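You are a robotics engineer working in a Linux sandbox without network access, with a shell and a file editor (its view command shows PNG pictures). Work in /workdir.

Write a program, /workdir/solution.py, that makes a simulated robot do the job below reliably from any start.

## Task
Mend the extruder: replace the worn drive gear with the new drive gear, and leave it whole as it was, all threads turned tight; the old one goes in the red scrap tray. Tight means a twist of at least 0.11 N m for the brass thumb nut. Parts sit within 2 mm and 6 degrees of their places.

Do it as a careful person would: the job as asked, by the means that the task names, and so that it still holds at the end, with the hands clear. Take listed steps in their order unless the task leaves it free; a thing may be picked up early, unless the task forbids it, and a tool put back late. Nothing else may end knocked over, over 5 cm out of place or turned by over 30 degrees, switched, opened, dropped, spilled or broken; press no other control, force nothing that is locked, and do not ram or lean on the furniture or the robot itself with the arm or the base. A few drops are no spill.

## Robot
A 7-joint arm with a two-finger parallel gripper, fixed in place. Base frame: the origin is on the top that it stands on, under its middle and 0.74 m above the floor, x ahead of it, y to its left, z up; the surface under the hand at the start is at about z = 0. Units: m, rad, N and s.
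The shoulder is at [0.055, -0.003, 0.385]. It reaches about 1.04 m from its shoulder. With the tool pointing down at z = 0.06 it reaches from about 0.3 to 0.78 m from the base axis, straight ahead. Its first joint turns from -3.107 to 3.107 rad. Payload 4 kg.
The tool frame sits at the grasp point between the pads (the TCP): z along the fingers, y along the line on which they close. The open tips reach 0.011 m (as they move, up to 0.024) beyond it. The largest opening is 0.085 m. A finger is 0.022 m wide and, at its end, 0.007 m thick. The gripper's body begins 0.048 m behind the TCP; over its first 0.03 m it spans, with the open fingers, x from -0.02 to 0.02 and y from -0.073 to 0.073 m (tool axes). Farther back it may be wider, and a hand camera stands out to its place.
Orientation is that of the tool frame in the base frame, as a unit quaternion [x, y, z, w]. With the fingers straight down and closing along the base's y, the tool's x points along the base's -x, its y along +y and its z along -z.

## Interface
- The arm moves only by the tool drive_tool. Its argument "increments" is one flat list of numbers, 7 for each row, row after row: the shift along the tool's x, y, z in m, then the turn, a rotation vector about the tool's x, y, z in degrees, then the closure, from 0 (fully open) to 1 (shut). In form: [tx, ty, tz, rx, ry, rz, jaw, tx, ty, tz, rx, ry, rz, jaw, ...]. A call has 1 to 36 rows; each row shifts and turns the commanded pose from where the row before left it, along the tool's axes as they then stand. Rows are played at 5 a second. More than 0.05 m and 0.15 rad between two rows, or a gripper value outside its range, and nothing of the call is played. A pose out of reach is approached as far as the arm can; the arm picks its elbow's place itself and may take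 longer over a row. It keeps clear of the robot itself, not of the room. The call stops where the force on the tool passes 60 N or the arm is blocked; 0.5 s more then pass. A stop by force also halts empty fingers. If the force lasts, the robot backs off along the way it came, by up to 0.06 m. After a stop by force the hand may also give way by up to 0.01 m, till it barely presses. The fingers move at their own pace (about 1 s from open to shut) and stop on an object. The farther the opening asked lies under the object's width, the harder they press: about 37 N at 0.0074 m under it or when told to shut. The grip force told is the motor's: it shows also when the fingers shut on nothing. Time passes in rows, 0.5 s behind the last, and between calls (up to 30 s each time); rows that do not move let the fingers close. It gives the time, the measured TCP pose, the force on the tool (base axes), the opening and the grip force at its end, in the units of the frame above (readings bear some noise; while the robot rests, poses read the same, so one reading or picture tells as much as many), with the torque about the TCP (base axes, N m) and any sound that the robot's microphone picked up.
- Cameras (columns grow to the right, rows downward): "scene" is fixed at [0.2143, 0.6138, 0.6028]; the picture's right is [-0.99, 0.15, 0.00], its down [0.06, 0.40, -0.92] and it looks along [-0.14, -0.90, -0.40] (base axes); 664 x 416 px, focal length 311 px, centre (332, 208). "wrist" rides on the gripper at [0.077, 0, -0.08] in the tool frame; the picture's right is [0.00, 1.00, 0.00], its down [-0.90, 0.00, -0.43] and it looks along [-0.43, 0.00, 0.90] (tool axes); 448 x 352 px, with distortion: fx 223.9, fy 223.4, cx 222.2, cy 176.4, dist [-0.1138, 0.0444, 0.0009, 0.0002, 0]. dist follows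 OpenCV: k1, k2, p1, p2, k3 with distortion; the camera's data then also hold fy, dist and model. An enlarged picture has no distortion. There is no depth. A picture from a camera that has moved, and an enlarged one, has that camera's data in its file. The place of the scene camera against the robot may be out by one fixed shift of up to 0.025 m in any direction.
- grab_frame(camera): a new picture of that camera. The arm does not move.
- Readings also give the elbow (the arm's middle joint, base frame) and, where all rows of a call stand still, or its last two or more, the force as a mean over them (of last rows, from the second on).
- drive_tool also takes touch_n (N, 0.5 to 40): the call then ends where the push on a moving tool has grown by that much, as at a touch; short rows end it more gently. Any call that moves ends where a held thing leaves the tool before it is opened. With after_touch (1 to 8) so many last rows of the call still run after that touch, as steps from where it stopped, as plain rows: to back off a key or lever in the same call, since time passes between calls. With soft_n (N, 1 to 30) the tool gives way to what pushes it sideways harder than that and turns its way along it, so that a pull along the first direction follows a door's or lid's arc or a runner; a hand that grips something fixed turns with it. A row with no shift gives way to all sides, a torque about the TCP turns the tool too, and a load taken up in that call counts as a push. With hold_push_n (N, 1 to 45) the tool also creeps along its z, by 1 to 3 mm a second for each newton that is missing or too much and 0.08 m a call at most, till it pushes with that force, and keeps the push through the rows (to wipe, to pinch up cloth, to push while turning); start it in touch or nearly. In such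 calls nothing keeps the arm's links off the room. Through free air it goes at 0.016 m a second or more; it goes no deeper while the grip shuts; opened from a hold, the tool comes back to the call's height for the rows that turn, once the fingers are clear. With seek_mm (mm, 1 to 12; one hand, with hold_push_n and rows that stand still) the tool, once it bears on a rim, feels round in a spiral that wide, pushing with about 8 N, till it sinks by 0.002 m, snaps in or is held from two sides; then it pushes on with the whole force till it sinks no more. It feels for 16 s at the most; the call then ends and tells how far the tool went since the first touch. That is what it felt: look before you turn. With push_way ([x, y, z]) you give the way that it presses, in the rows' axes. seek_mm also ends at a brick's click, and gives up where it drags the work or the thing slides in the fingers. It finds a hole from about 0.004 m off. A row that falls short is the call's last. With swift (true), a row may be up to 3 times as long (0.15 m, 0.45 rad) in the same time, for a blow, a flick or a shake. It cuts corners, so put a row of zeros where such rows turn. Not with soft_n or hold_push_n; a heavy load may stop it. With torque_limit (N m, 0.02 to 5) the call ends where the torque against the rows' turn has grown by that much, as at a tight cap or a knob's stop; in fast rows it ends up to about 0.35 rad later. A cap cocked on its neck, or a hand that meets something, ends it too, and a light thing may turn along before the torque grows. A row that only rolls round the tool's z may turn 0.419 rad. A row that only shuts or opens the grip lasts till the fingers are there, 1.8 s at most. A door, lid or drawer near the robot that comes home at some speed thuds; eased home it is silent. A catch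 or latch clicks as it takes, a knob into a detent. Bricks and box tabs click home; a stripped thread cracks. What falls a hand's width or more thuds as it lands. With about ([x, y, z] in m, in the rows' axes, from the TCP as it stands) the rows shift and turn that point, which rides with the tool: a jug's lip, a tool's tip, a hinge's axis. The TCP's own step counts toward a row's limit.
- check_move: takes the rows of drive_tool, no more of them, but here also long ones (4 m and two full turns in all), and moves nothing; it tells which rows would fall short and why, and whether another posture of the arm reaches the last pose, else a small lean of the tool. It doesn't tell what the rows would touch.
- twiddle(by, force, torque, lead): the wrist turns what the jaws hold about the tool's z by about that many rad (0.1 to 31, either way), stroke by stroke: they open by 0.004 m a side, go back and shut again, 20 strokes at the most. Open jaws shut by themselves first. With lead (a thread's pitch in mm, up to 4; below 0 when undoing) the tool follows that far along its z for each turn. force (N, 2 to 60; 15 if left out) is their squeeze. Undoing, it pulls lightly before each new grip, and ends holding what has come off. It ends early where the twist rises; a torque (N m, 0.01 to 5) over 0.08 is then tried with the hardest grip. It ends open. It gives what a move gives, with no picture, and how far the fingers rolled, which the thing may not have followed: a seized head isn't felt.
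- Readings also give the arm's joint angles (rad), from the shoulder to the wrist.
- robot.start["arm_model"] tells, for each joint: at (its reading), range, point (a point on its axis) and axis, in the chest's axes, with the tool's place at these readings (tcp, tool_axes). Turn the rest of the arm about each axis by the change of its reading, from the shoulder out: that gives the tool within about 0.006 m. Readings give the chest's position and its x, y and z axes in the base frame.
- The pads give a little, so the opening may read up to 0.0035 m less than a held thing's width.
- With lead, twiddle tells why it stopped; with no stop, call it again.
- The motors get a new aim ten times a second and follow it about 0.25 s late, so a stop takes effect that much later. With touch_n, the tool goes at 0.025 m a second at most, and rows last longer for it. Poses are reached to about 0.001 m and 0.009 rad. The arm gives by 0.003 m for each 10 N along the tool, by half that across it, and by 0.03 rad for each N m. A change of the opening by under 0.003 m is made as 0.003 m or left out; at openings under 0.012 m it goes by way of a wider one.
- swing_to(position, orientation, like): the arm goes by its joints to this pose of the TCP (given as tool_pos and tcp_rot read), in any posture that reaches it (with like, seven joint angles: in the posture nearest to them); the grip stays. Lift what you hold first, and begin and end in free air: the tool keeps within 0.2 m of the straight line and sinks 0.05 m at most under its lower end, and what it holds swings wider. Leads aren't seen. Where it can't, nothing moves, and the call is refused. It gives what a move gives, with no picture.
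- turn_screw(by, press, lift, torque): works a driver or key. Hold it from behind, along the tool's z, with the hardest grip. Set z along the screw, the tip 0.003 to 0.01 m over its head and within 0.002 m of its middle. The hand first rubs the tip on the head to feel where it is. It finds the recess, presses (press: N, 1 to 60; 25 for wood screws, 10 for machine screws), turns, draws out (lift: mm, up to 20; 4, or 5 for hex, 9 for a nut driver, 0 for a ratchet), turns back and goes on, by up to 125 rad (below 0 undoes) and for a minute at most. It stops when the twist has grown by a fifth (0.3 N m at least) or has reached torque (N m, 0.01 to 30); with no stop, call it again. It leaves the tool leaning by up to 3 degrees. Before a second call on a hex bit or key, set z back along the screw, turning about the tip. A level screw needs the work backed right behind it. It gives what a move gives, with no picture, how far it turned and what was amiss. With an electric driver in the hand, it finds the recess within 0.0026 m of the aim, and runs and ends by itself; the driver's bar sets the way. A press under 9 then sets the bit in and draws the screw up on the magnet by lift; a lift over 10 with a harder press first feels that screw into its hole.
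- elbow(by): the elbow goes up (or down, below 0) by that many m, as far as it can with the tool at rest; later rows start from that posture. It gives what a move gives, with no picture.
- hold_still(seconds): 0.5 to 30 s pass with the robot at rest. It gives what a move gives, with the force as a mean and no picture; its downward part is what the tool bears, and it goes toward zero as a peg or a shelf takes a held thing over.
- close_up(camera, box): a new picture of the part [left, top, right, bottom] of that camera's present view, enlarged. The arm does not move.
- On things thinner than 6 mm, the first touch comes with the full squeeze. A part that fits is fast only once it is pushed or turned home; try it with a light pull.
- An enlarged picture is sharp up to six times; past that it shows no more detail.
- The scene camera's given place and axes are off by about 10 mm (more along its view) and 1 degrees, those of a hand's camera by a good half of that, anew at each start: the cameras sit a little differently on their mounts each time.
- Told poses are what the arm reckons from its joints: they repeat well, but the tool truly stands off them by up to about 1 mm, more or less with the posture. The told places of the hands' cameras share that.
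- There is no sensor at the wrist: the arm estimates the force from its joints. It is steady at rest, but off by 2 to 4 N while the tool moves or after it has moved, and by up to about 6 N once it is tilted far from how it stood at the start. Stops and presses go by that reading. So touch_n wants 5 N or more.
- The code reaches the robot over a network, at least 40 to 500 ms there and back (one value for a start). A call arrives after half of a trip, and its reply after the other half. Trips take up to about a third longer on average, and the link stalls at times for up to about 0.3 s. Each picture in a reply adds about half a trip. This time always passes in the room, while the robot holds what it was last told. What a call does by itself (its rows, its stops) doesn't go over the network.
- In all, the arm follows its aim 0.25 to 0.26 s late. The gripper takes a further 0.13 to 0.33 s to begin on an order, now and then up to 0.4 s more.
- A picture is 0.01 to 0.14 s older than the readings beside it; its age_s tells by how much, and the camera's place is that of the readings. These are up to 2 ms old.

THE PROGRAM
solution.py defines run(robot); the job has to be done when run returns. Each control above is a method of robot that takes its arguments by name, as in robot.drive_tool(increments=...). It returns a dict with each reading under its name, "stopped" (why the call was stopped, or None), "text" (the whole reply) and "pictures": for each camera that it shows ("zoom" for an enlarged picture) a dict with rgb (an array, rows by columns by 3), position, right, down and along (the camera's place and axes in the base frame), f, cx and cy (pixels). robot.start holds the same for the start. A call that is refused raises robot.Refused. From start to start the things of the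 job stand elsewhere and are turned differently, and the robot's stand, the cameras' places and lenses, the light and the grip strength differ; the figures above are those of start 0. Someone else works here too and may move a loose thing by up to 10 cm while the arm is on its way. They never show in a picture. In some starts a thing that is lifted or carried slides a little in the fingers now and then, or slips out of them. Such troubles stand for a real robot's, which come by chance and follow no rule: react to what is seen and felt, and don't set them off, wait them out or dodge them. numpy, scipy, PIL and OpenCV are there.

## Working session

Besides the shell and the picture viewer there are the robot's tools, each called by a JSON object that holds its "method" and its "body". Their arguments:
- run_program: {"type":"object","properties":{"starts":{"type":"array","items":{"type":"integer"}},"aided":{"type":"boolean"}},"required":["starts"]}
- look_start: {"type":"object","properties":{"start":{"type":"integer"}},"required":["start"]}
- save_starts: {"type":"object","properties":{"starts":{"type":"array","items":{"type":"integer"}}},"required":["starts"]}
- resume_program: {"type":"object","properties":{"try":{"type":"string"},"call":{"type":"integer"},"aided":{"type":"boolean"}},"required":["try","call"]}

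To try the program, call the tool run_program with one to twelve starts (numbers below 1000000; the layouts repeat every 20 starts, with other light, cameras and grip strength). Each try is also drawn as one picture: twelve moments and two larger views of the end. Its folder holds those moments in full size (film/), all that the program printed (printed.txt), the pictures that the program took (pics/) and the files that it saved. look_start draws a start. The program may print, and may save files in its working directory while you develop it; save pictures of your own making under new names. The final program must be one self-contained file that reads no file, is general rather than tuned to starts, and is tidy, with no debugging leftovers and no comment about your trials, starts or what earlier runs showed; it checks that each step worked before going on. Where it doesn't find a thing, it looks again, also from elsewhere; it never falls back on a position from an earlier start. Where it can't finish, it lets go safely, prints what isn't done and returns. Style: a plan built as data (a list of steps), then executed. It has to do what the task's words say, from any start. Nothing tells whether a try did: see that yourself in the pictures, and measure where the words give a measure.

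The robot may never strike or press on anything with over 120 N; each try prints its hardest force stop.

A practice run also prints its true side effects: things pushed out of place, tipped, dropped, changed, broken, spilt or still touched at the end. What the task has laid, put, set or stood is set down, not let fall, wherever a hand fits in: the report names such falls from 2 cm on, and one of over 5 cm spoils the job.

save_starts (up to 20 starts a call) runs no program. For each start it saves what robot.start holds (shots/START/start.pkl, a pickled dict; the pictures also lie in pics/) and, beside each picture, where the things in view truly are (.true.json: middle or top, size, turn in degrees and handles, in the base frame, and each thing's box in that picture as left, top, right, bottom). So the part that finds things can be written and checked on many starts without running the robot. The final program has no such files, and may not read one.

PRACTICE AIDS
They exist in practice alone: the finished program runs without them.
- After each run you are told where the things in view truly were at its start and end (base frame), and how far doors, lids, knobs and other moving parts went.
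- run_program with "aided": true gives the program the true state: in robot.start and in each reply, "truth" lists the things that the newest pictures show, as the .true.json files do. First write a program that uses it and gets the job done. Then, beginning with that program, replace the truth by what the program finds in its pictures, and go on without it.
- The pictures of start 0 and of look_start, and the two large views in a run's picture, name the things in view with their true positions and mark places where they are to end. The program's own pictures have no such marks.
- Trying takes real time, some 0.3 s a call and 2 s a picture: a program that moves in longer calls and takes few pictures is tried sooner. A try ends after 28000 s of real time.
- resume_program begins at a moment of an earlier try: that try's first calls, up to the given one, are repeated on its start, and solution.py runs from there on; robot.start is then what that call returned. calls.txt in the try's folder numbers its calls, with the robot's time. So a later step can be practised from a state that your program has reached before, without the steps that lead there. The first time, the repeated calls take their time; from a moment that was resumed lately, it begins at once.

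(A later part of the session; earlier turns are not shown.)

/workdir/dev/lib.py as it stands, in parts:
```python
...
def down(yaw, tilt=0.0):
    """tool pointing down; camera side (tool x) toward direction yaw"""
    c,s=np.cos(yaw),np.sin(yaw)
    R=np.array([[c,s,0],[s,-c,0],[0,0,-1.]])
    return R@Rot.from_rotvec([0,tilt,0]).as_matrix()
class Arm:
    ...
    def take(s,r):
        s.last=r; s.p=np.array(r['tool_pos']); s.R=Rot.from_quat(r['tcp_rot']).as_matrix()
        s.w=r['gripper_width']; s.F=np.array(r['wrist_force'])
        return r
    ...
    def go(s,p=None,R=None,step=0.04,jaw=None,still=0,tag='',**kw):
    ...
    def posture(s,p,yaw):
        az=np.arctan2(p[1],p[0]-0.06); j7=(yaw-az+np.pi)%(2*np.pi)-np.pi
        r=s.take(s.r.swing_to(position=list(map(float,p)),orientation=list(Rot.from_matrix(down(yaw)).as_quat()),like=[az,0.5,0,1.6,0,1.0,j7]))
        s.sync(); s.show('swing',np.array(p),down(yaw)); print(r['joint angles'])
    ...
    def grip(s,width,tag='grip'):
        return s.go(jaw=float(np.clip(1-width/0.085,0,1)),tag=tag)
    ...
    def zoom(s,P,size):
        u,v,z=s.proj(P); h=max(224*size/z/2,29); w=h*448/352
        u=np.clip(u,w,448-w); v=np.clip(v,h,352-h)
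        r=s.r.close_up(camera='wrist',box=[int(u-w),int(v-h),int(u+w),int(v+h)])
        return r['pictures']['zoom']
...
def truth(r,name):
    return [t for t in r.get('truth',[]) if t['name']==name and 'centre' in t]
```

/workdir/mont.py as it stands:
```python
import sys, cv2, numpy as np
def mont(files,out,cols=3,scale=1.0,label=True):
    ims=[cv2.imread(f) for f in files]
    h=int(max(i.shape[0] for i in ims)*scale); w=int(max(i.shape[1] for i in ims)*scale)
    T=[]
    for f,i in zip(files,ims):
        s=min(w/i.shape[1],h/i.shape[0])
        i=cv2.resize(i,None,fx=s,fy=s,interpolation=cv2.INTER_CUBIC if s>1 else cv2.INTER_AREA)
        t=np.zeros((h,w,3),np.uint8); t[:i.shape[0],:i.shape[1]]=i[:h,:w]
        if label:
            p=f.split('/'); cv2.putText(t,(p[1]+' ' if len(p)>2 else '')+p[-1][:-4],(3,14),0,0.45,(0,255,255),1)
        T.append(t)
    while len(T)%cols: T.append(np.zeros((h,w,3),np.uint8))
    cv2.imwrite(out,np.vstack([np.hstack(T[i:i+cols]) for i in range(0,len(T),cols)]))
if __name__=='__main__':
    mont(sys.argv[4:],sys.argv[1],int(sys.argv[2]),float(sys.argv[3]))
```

View /workdir/pics/m.png

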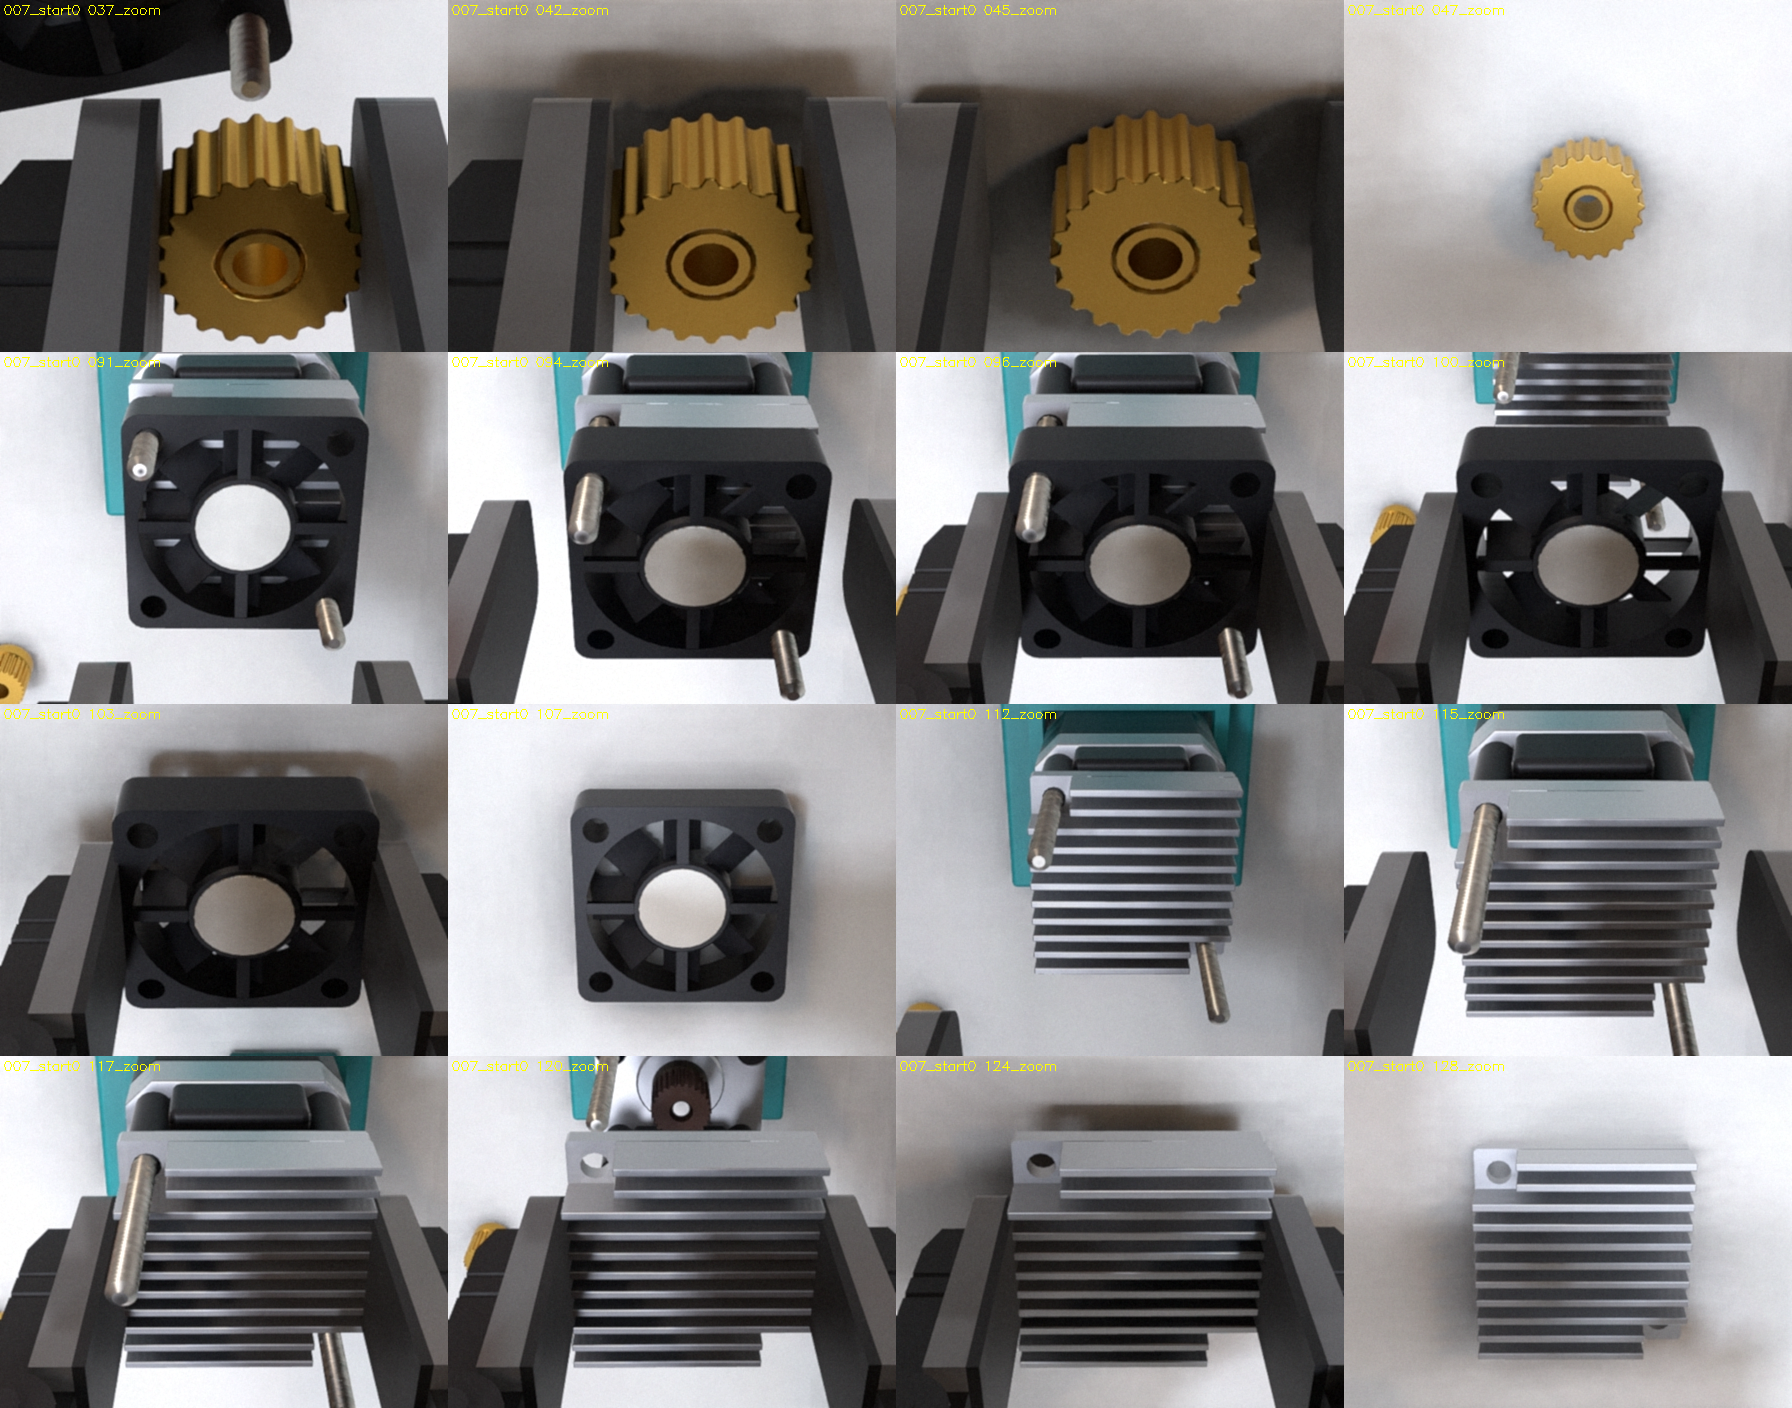

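```bash
cd /workdir; python3 mont.py pics/m.png 3 1.45 $(ls runs/007_start0/pics/*zoom.png | sed -n '23,27p') $(ls runs/007_start0/pics/*wrist.png | sed -n '2p')
```

```text
(no output)
```

View /workdir/pics/m.png

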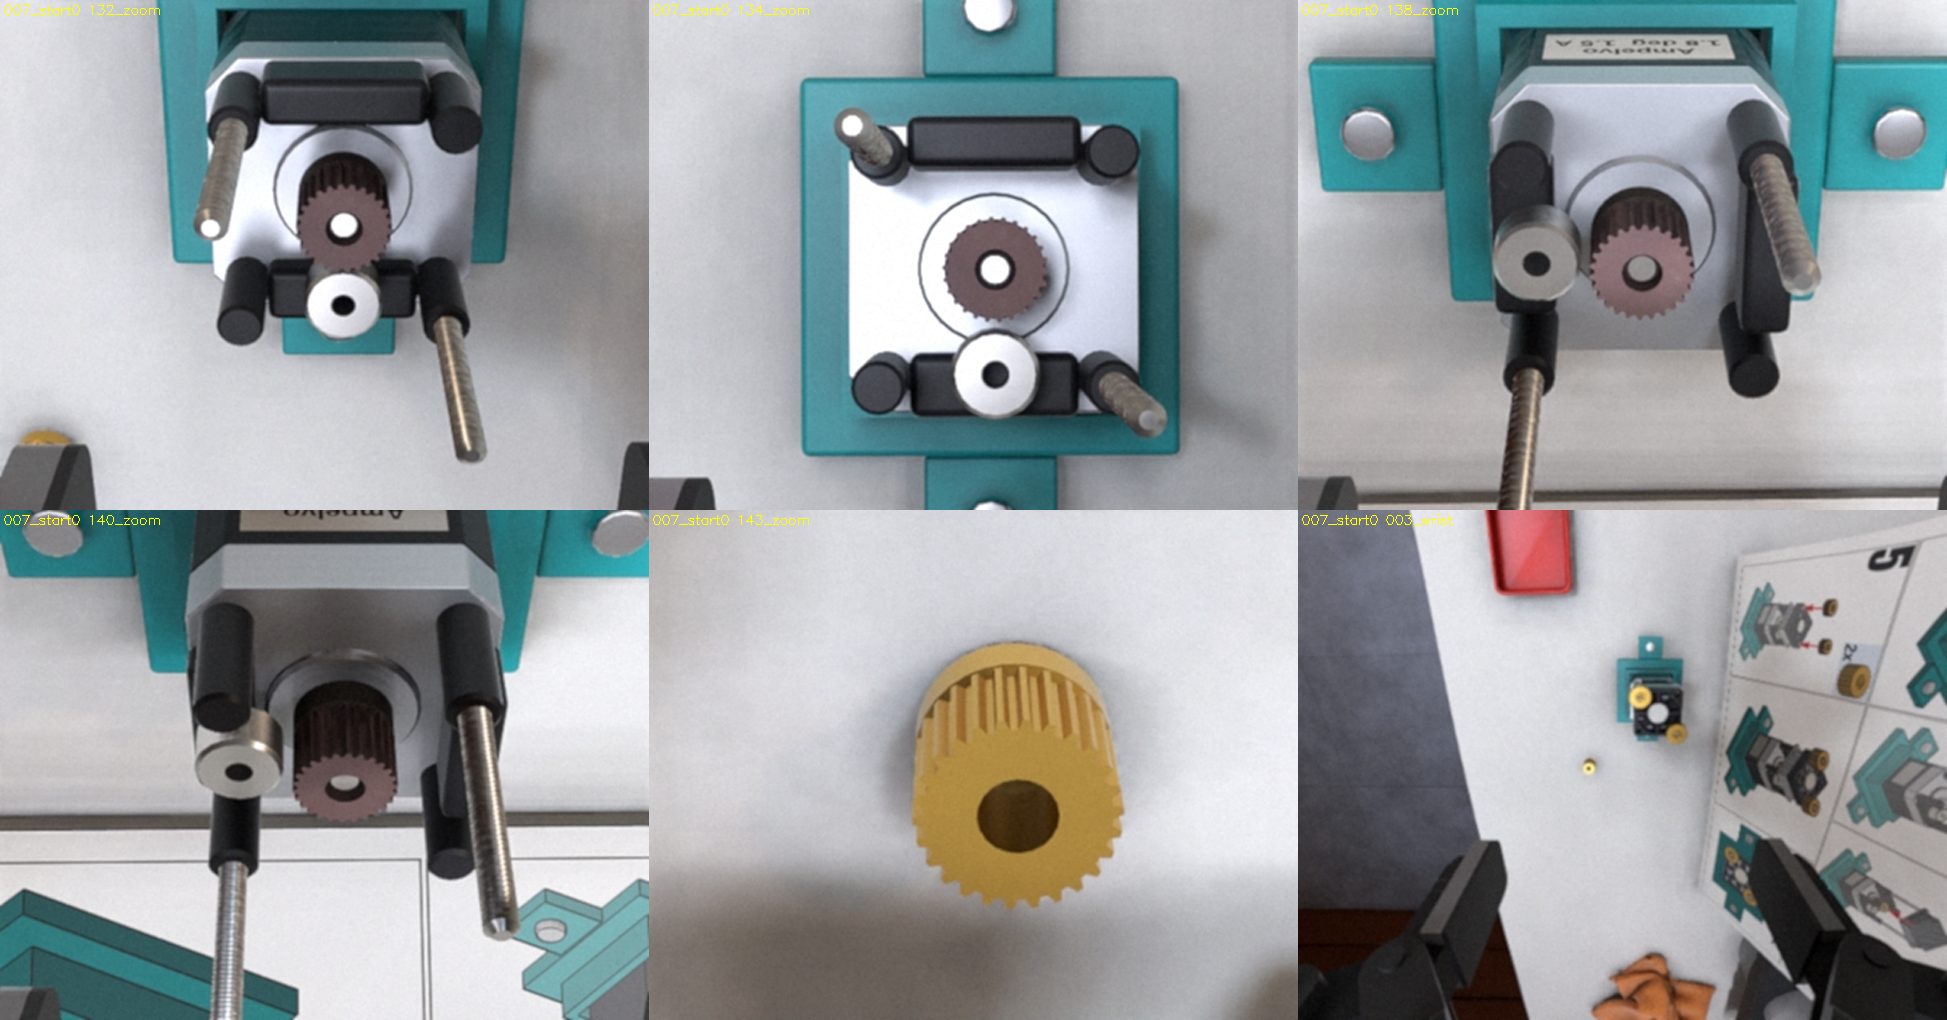

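```bash
cd /workdir && python3 - <<'E'
import pickle, numpy as np, json
from scipy.spatial.transform import Rotation as Rot
np.set_printoptions(precision=4, suppress=True, linewidth=160)
for s in range(20):
    d=pickle.load(open(f'shots/{s}/start.pkl','rb')); w=d['pictures']['wrist']
    R=Rot.from_quat(d['tcp_rot']).as_matrix()
    t=json.load(open(f'shots/{s}/pics/000_wrist.true.json'))['things']+json.load(open(f'shots/{s}/pics/000_scene.true.json'))['things']
    f={x['name']:x for x in t if 'centre' in x}; c=np.array(f['extruder fan']['centre']); y=np.radians(f['extruder fan']['yaw']); Re=Rot.from_rotvec([0,0,y]).as_matrix()
    E=lambda n:(Re.T@(np.array(f[n]['centre'])-c))[:2] if n in f else None
    print(s,R.T@(w['position']-d['tool_pos']),R.T@w['along'],w['fy'],w['cx'],w['cy'],w['dist'][:2],'base',(Re.T@-c)[:2],'gear',E('new drive gear'),'leaf',E('leaflet'),(f['leaflet']['yaw']-f['extruder fan']['yaw']+180)%360-180 if 'leaflet' in f else '')
E
cat > dev/e5.py <<'E'
def J(w): return float(np.clip(1-w/0.085,0,1))
def run(robot):
    a=Arm(robot); D=[]
    f=truth(robot.start,'extruder fan')[0]; O=np.array(f['centre'])*[1,1,0]; Y=np.radians(f['yaw']); Re=Rot.from_rotvec([0,0,Y]).as_matrix()
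    def E(x,y,z): return O+Re@np.array([x,y,z])
    def keep(tag,p): D.append(dict(tag=tag,pic=p,p=a.p.copy(),q=a.last['tcp_rot'],j=a.last['joint angles'],w=a.w))
    def frame(tag): keep(tag,robot.grab_frame(camera='wrist')['pictures']['wrist'])
    a.go([a.p[0],a.p[1],0.40])
    az=np.arctan2(O[1],O[0]-0.06); u=np.array([np.cos(az),np.sin(az),0])
    a.posture(O-0.04*u+[0,0,0.36],az)
    frame('over'); keep('overzoom',a.zoom(E(0,0,0.04),0.15))
    yaw=Y+np.pi
    a.go(E(0,-0.03,0.33),down(yaw+0.6)); 
    a.go(E(0,-0.12,0.2),down(yaw+0.6)); frame('front')
    for w in (0.085,0.05,0.02):
        a.grip(w)
        for s in (-1,1): keep(f'finger{s}',a.zoom(a.p+a.R@[0,s*w/2,0.012],0.035))
    keep('fingers',a.zoom(a.p+a.R@[0,0,0.012],0.04))
    a.jaw=0.0
    for dy,h,dx,dyy in ((0.6,0.25,0,0),(0,0.25,0,0),(0,0.14,0,0),(0,0.14,0.04,0.0),(0,0.14,-0.01,-0.04),(0.9,0.14,0,0),(1.7,0.14,0,0)):
        a.go(E(dx,dyy,h),down(yaw+dy))
        keep('ext',a.zoom(E(0,0,0.045),0.11)); keep('disc',a.zoom(E(0,0,0.085),0.06))
    pickle.dump(dict(D=D,O=O,Y=Y),open('data.pkl','wb'))
    if abs(O[1]-0.15)<0.01:
        a.go(E(0,-0.05,0.2),down(yaw+1))
        for row in ([0,0,0.00014,0,0,0,0],[0,0,0.00004,0,0,0,0],[0,0,0,0,0,0.14,0],[0,0,0,0,0,0.04,0],[0,0,0,0,0,0.014,0]):
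            p,R=a.p,a.R; a.take(robot.drive_tool(increments=row*20)); print(row,(a.p-p)*1000,np.degrees(Rot.from_matrix(R.T@a.R).as_rotvec()))
        for dz in (0.00004,0.0001,0.0003):
            try: print(dz,robot.check_move(increments=[0,0,dz,0,0,24,0])['text']); robot.drive_tool(increments=[0,0,dz,0,0,24,0,0,0,-dz,0,0,-24,0]); print('ok')
            except robot.Refused as e: print(e)
E
cat dev/lib.py dev/e5.py > solution.py
```

```text
0 [ 0.0767  0.     -0.0797] [-0.4292  0.0015  0.9033] 223.4 222.2 176.4 [-0.1138  0.0444] base [0.43  0.282] gear [ 0.085 -0.066] leaf [0.08  0.177] 1.0
1 [ 0.0769  0.0002 -0.0797] [-0.4282 -0.002   0.9037] 223.4 222.2 176.4 [-0.1138  0.0444] base [ 0.3302 -0.1181] gear [ 0.0382 -0.1683] leaf [0.0926 0.2638] -7.0
2 [ 0.0767 -0.0004 -0.0797] [-0.4305 -0.001   0.9027] 223.4 222.2 176.4 [-0.1138  0.0444] base [ 0.33  -0.118] gear [-0.005 -0.177] leaf [0.105 0.235] -17.0
3 [ 0.0768  0.0001 -0.0798] [-0.4305  0.002   0.9026] 223.4 222.2 176.4 [-0.1138  0.0444] base [0.43  0.282] gear [ 0.042 -0.09 ] leaf None 
4 [ 0.0769  0.     -0.0797] [-0.4302 -0.001   0.9027] 223.4 222.2 176.4 [-0.1138  0.0444] base [0.43  0.282] gear [ 0.077 -0.11 ] leaf [0.012 0.268] -11.0
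5 [ 0.077  -0.0005 -0.0799] [-0.4291  0.0008  0.9033] 223.4 222.2 176.4 [-0.1138  0.0444] base [0.43  0.332] gear [ 0.085 -0.109] leaf [0.082 0.185] 11.0
6 [ 0.0769 -0.0003 -0.0797] [-0.4295 -0.0002  0.9032] 223.4 222.2 176.4 [-0.1138  0.0444] base [ 0.3302 -0.1181] gear [ 0.0262 -0.1252] leaf None 
7 [ 0.0767  0.0004 -0.0797] [-0.4303  0.001   0.9027] 223.4 222.2 176.4 [-0.1138  0.0444] base [0.43  0.282] gear [ 0.08  -0.123] leaf None 
8 [ 0.0772 -0.0001 -0.0797] [-0.4295 -0.0007  0.9031] 223.4 222.2 176.4 [-0.1138  0.0444] base [0.43  0.282] gear [ 0.073 -0.161] leaf None 
9 [ 0.0769  0.     -0.0799] [-0.4309 -0.0022  0.9024] 223.4 222.2 176.4 [-0.1138  0.0444] base [ 0.3302 -0.1181] gear [-0.024  -0.1032] leaf None 
10 [ 0.0774  0.0005 -0.0798] [-0.4315 -0.0009  0.902 ] 223.4 222.2 176.4 [-0.1138  0.0444] base [0.43  0.282] gear [-0.018 -0.102] leaf [0.02  0.199] 7.0
11 [ 0.0772  0.0002 -0.0796] [-0.4316 -0.0003  0.902 ] 223.4 222.2 176.4 [-0.1138  0.0444] base [ 0.3302 -0.1181] gear None leaf [0.0813 0.2114] 20.0
12 [ 0.0771  0.0001 -0.0799] [-0.4305 -0.0005  0.9026] 223.4 222.2 176.4 [-0.1138  0.0444] base [0.43  0.282] gear [0.125 0.043] leaf [0.022 0.291] -19.0
13 [ 0.0769  0.0001 -0.0796] [-0.4315 -0.0007  0.9021] 223.4 222.2 176.4 [-0.1138  0.0444] base [0.43  0.282] gear [ 0.011 -0.065] leaf None 
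14 [ 0.077   0.0003 -0.0795] [-0.4307 -0.0003  0.9025] 223.4 222.2 176.4 [-0.1138  0.0444] base [0.43  0.282] gear [ 0.108 -0.076] leaf [0.046 0.22 ] -20.0
15 [ 0.0769  0.0001 -0.0797] [-0.4298  0.0007  0.903 ] 223.4 222.2 176.4 [-0.1138  0.0444] base [0.43  0.282] gear [ 0.005 -0.094] leaf [0.038 0.204] -1.0
16 [ 0.0766  0.0004 -0.0797] [-0.4303 -0.0018  0.9027] 223.4 222.2 176.4 [-0.1138  0.0444] base [ 0.3302 -0.1181] gear None leaf [0.1195 0.2411] 19.0
17 [ 0.0769  0.0002 -0.0797] [-0.4284  0.0001  0.9036] 223.4 222.2 176.4 [-0.1138  0.0444] base [0.43  0.282] gear [-0.023 -0.161] leaf [0.063 0.282] 20.0
18 [ 0.0765  0.0001 -0.0797] [-0.4308 -0.0016  0.9025] 223.4 222.2 176.4 [-0.1138  0.0444] base [0.43  0.282] gear [-0.013 -0.102] leaf None 
19 [ 0.0769  0.0001 -0.0796] [-0.4297 -0.0015  0.903 ] 223.4 222.2 176.4 [-0.1138  0.0444] base [0.43  0.282] gear [-0.004 -0.162] leaf [0.063 0.196] 9.0
```

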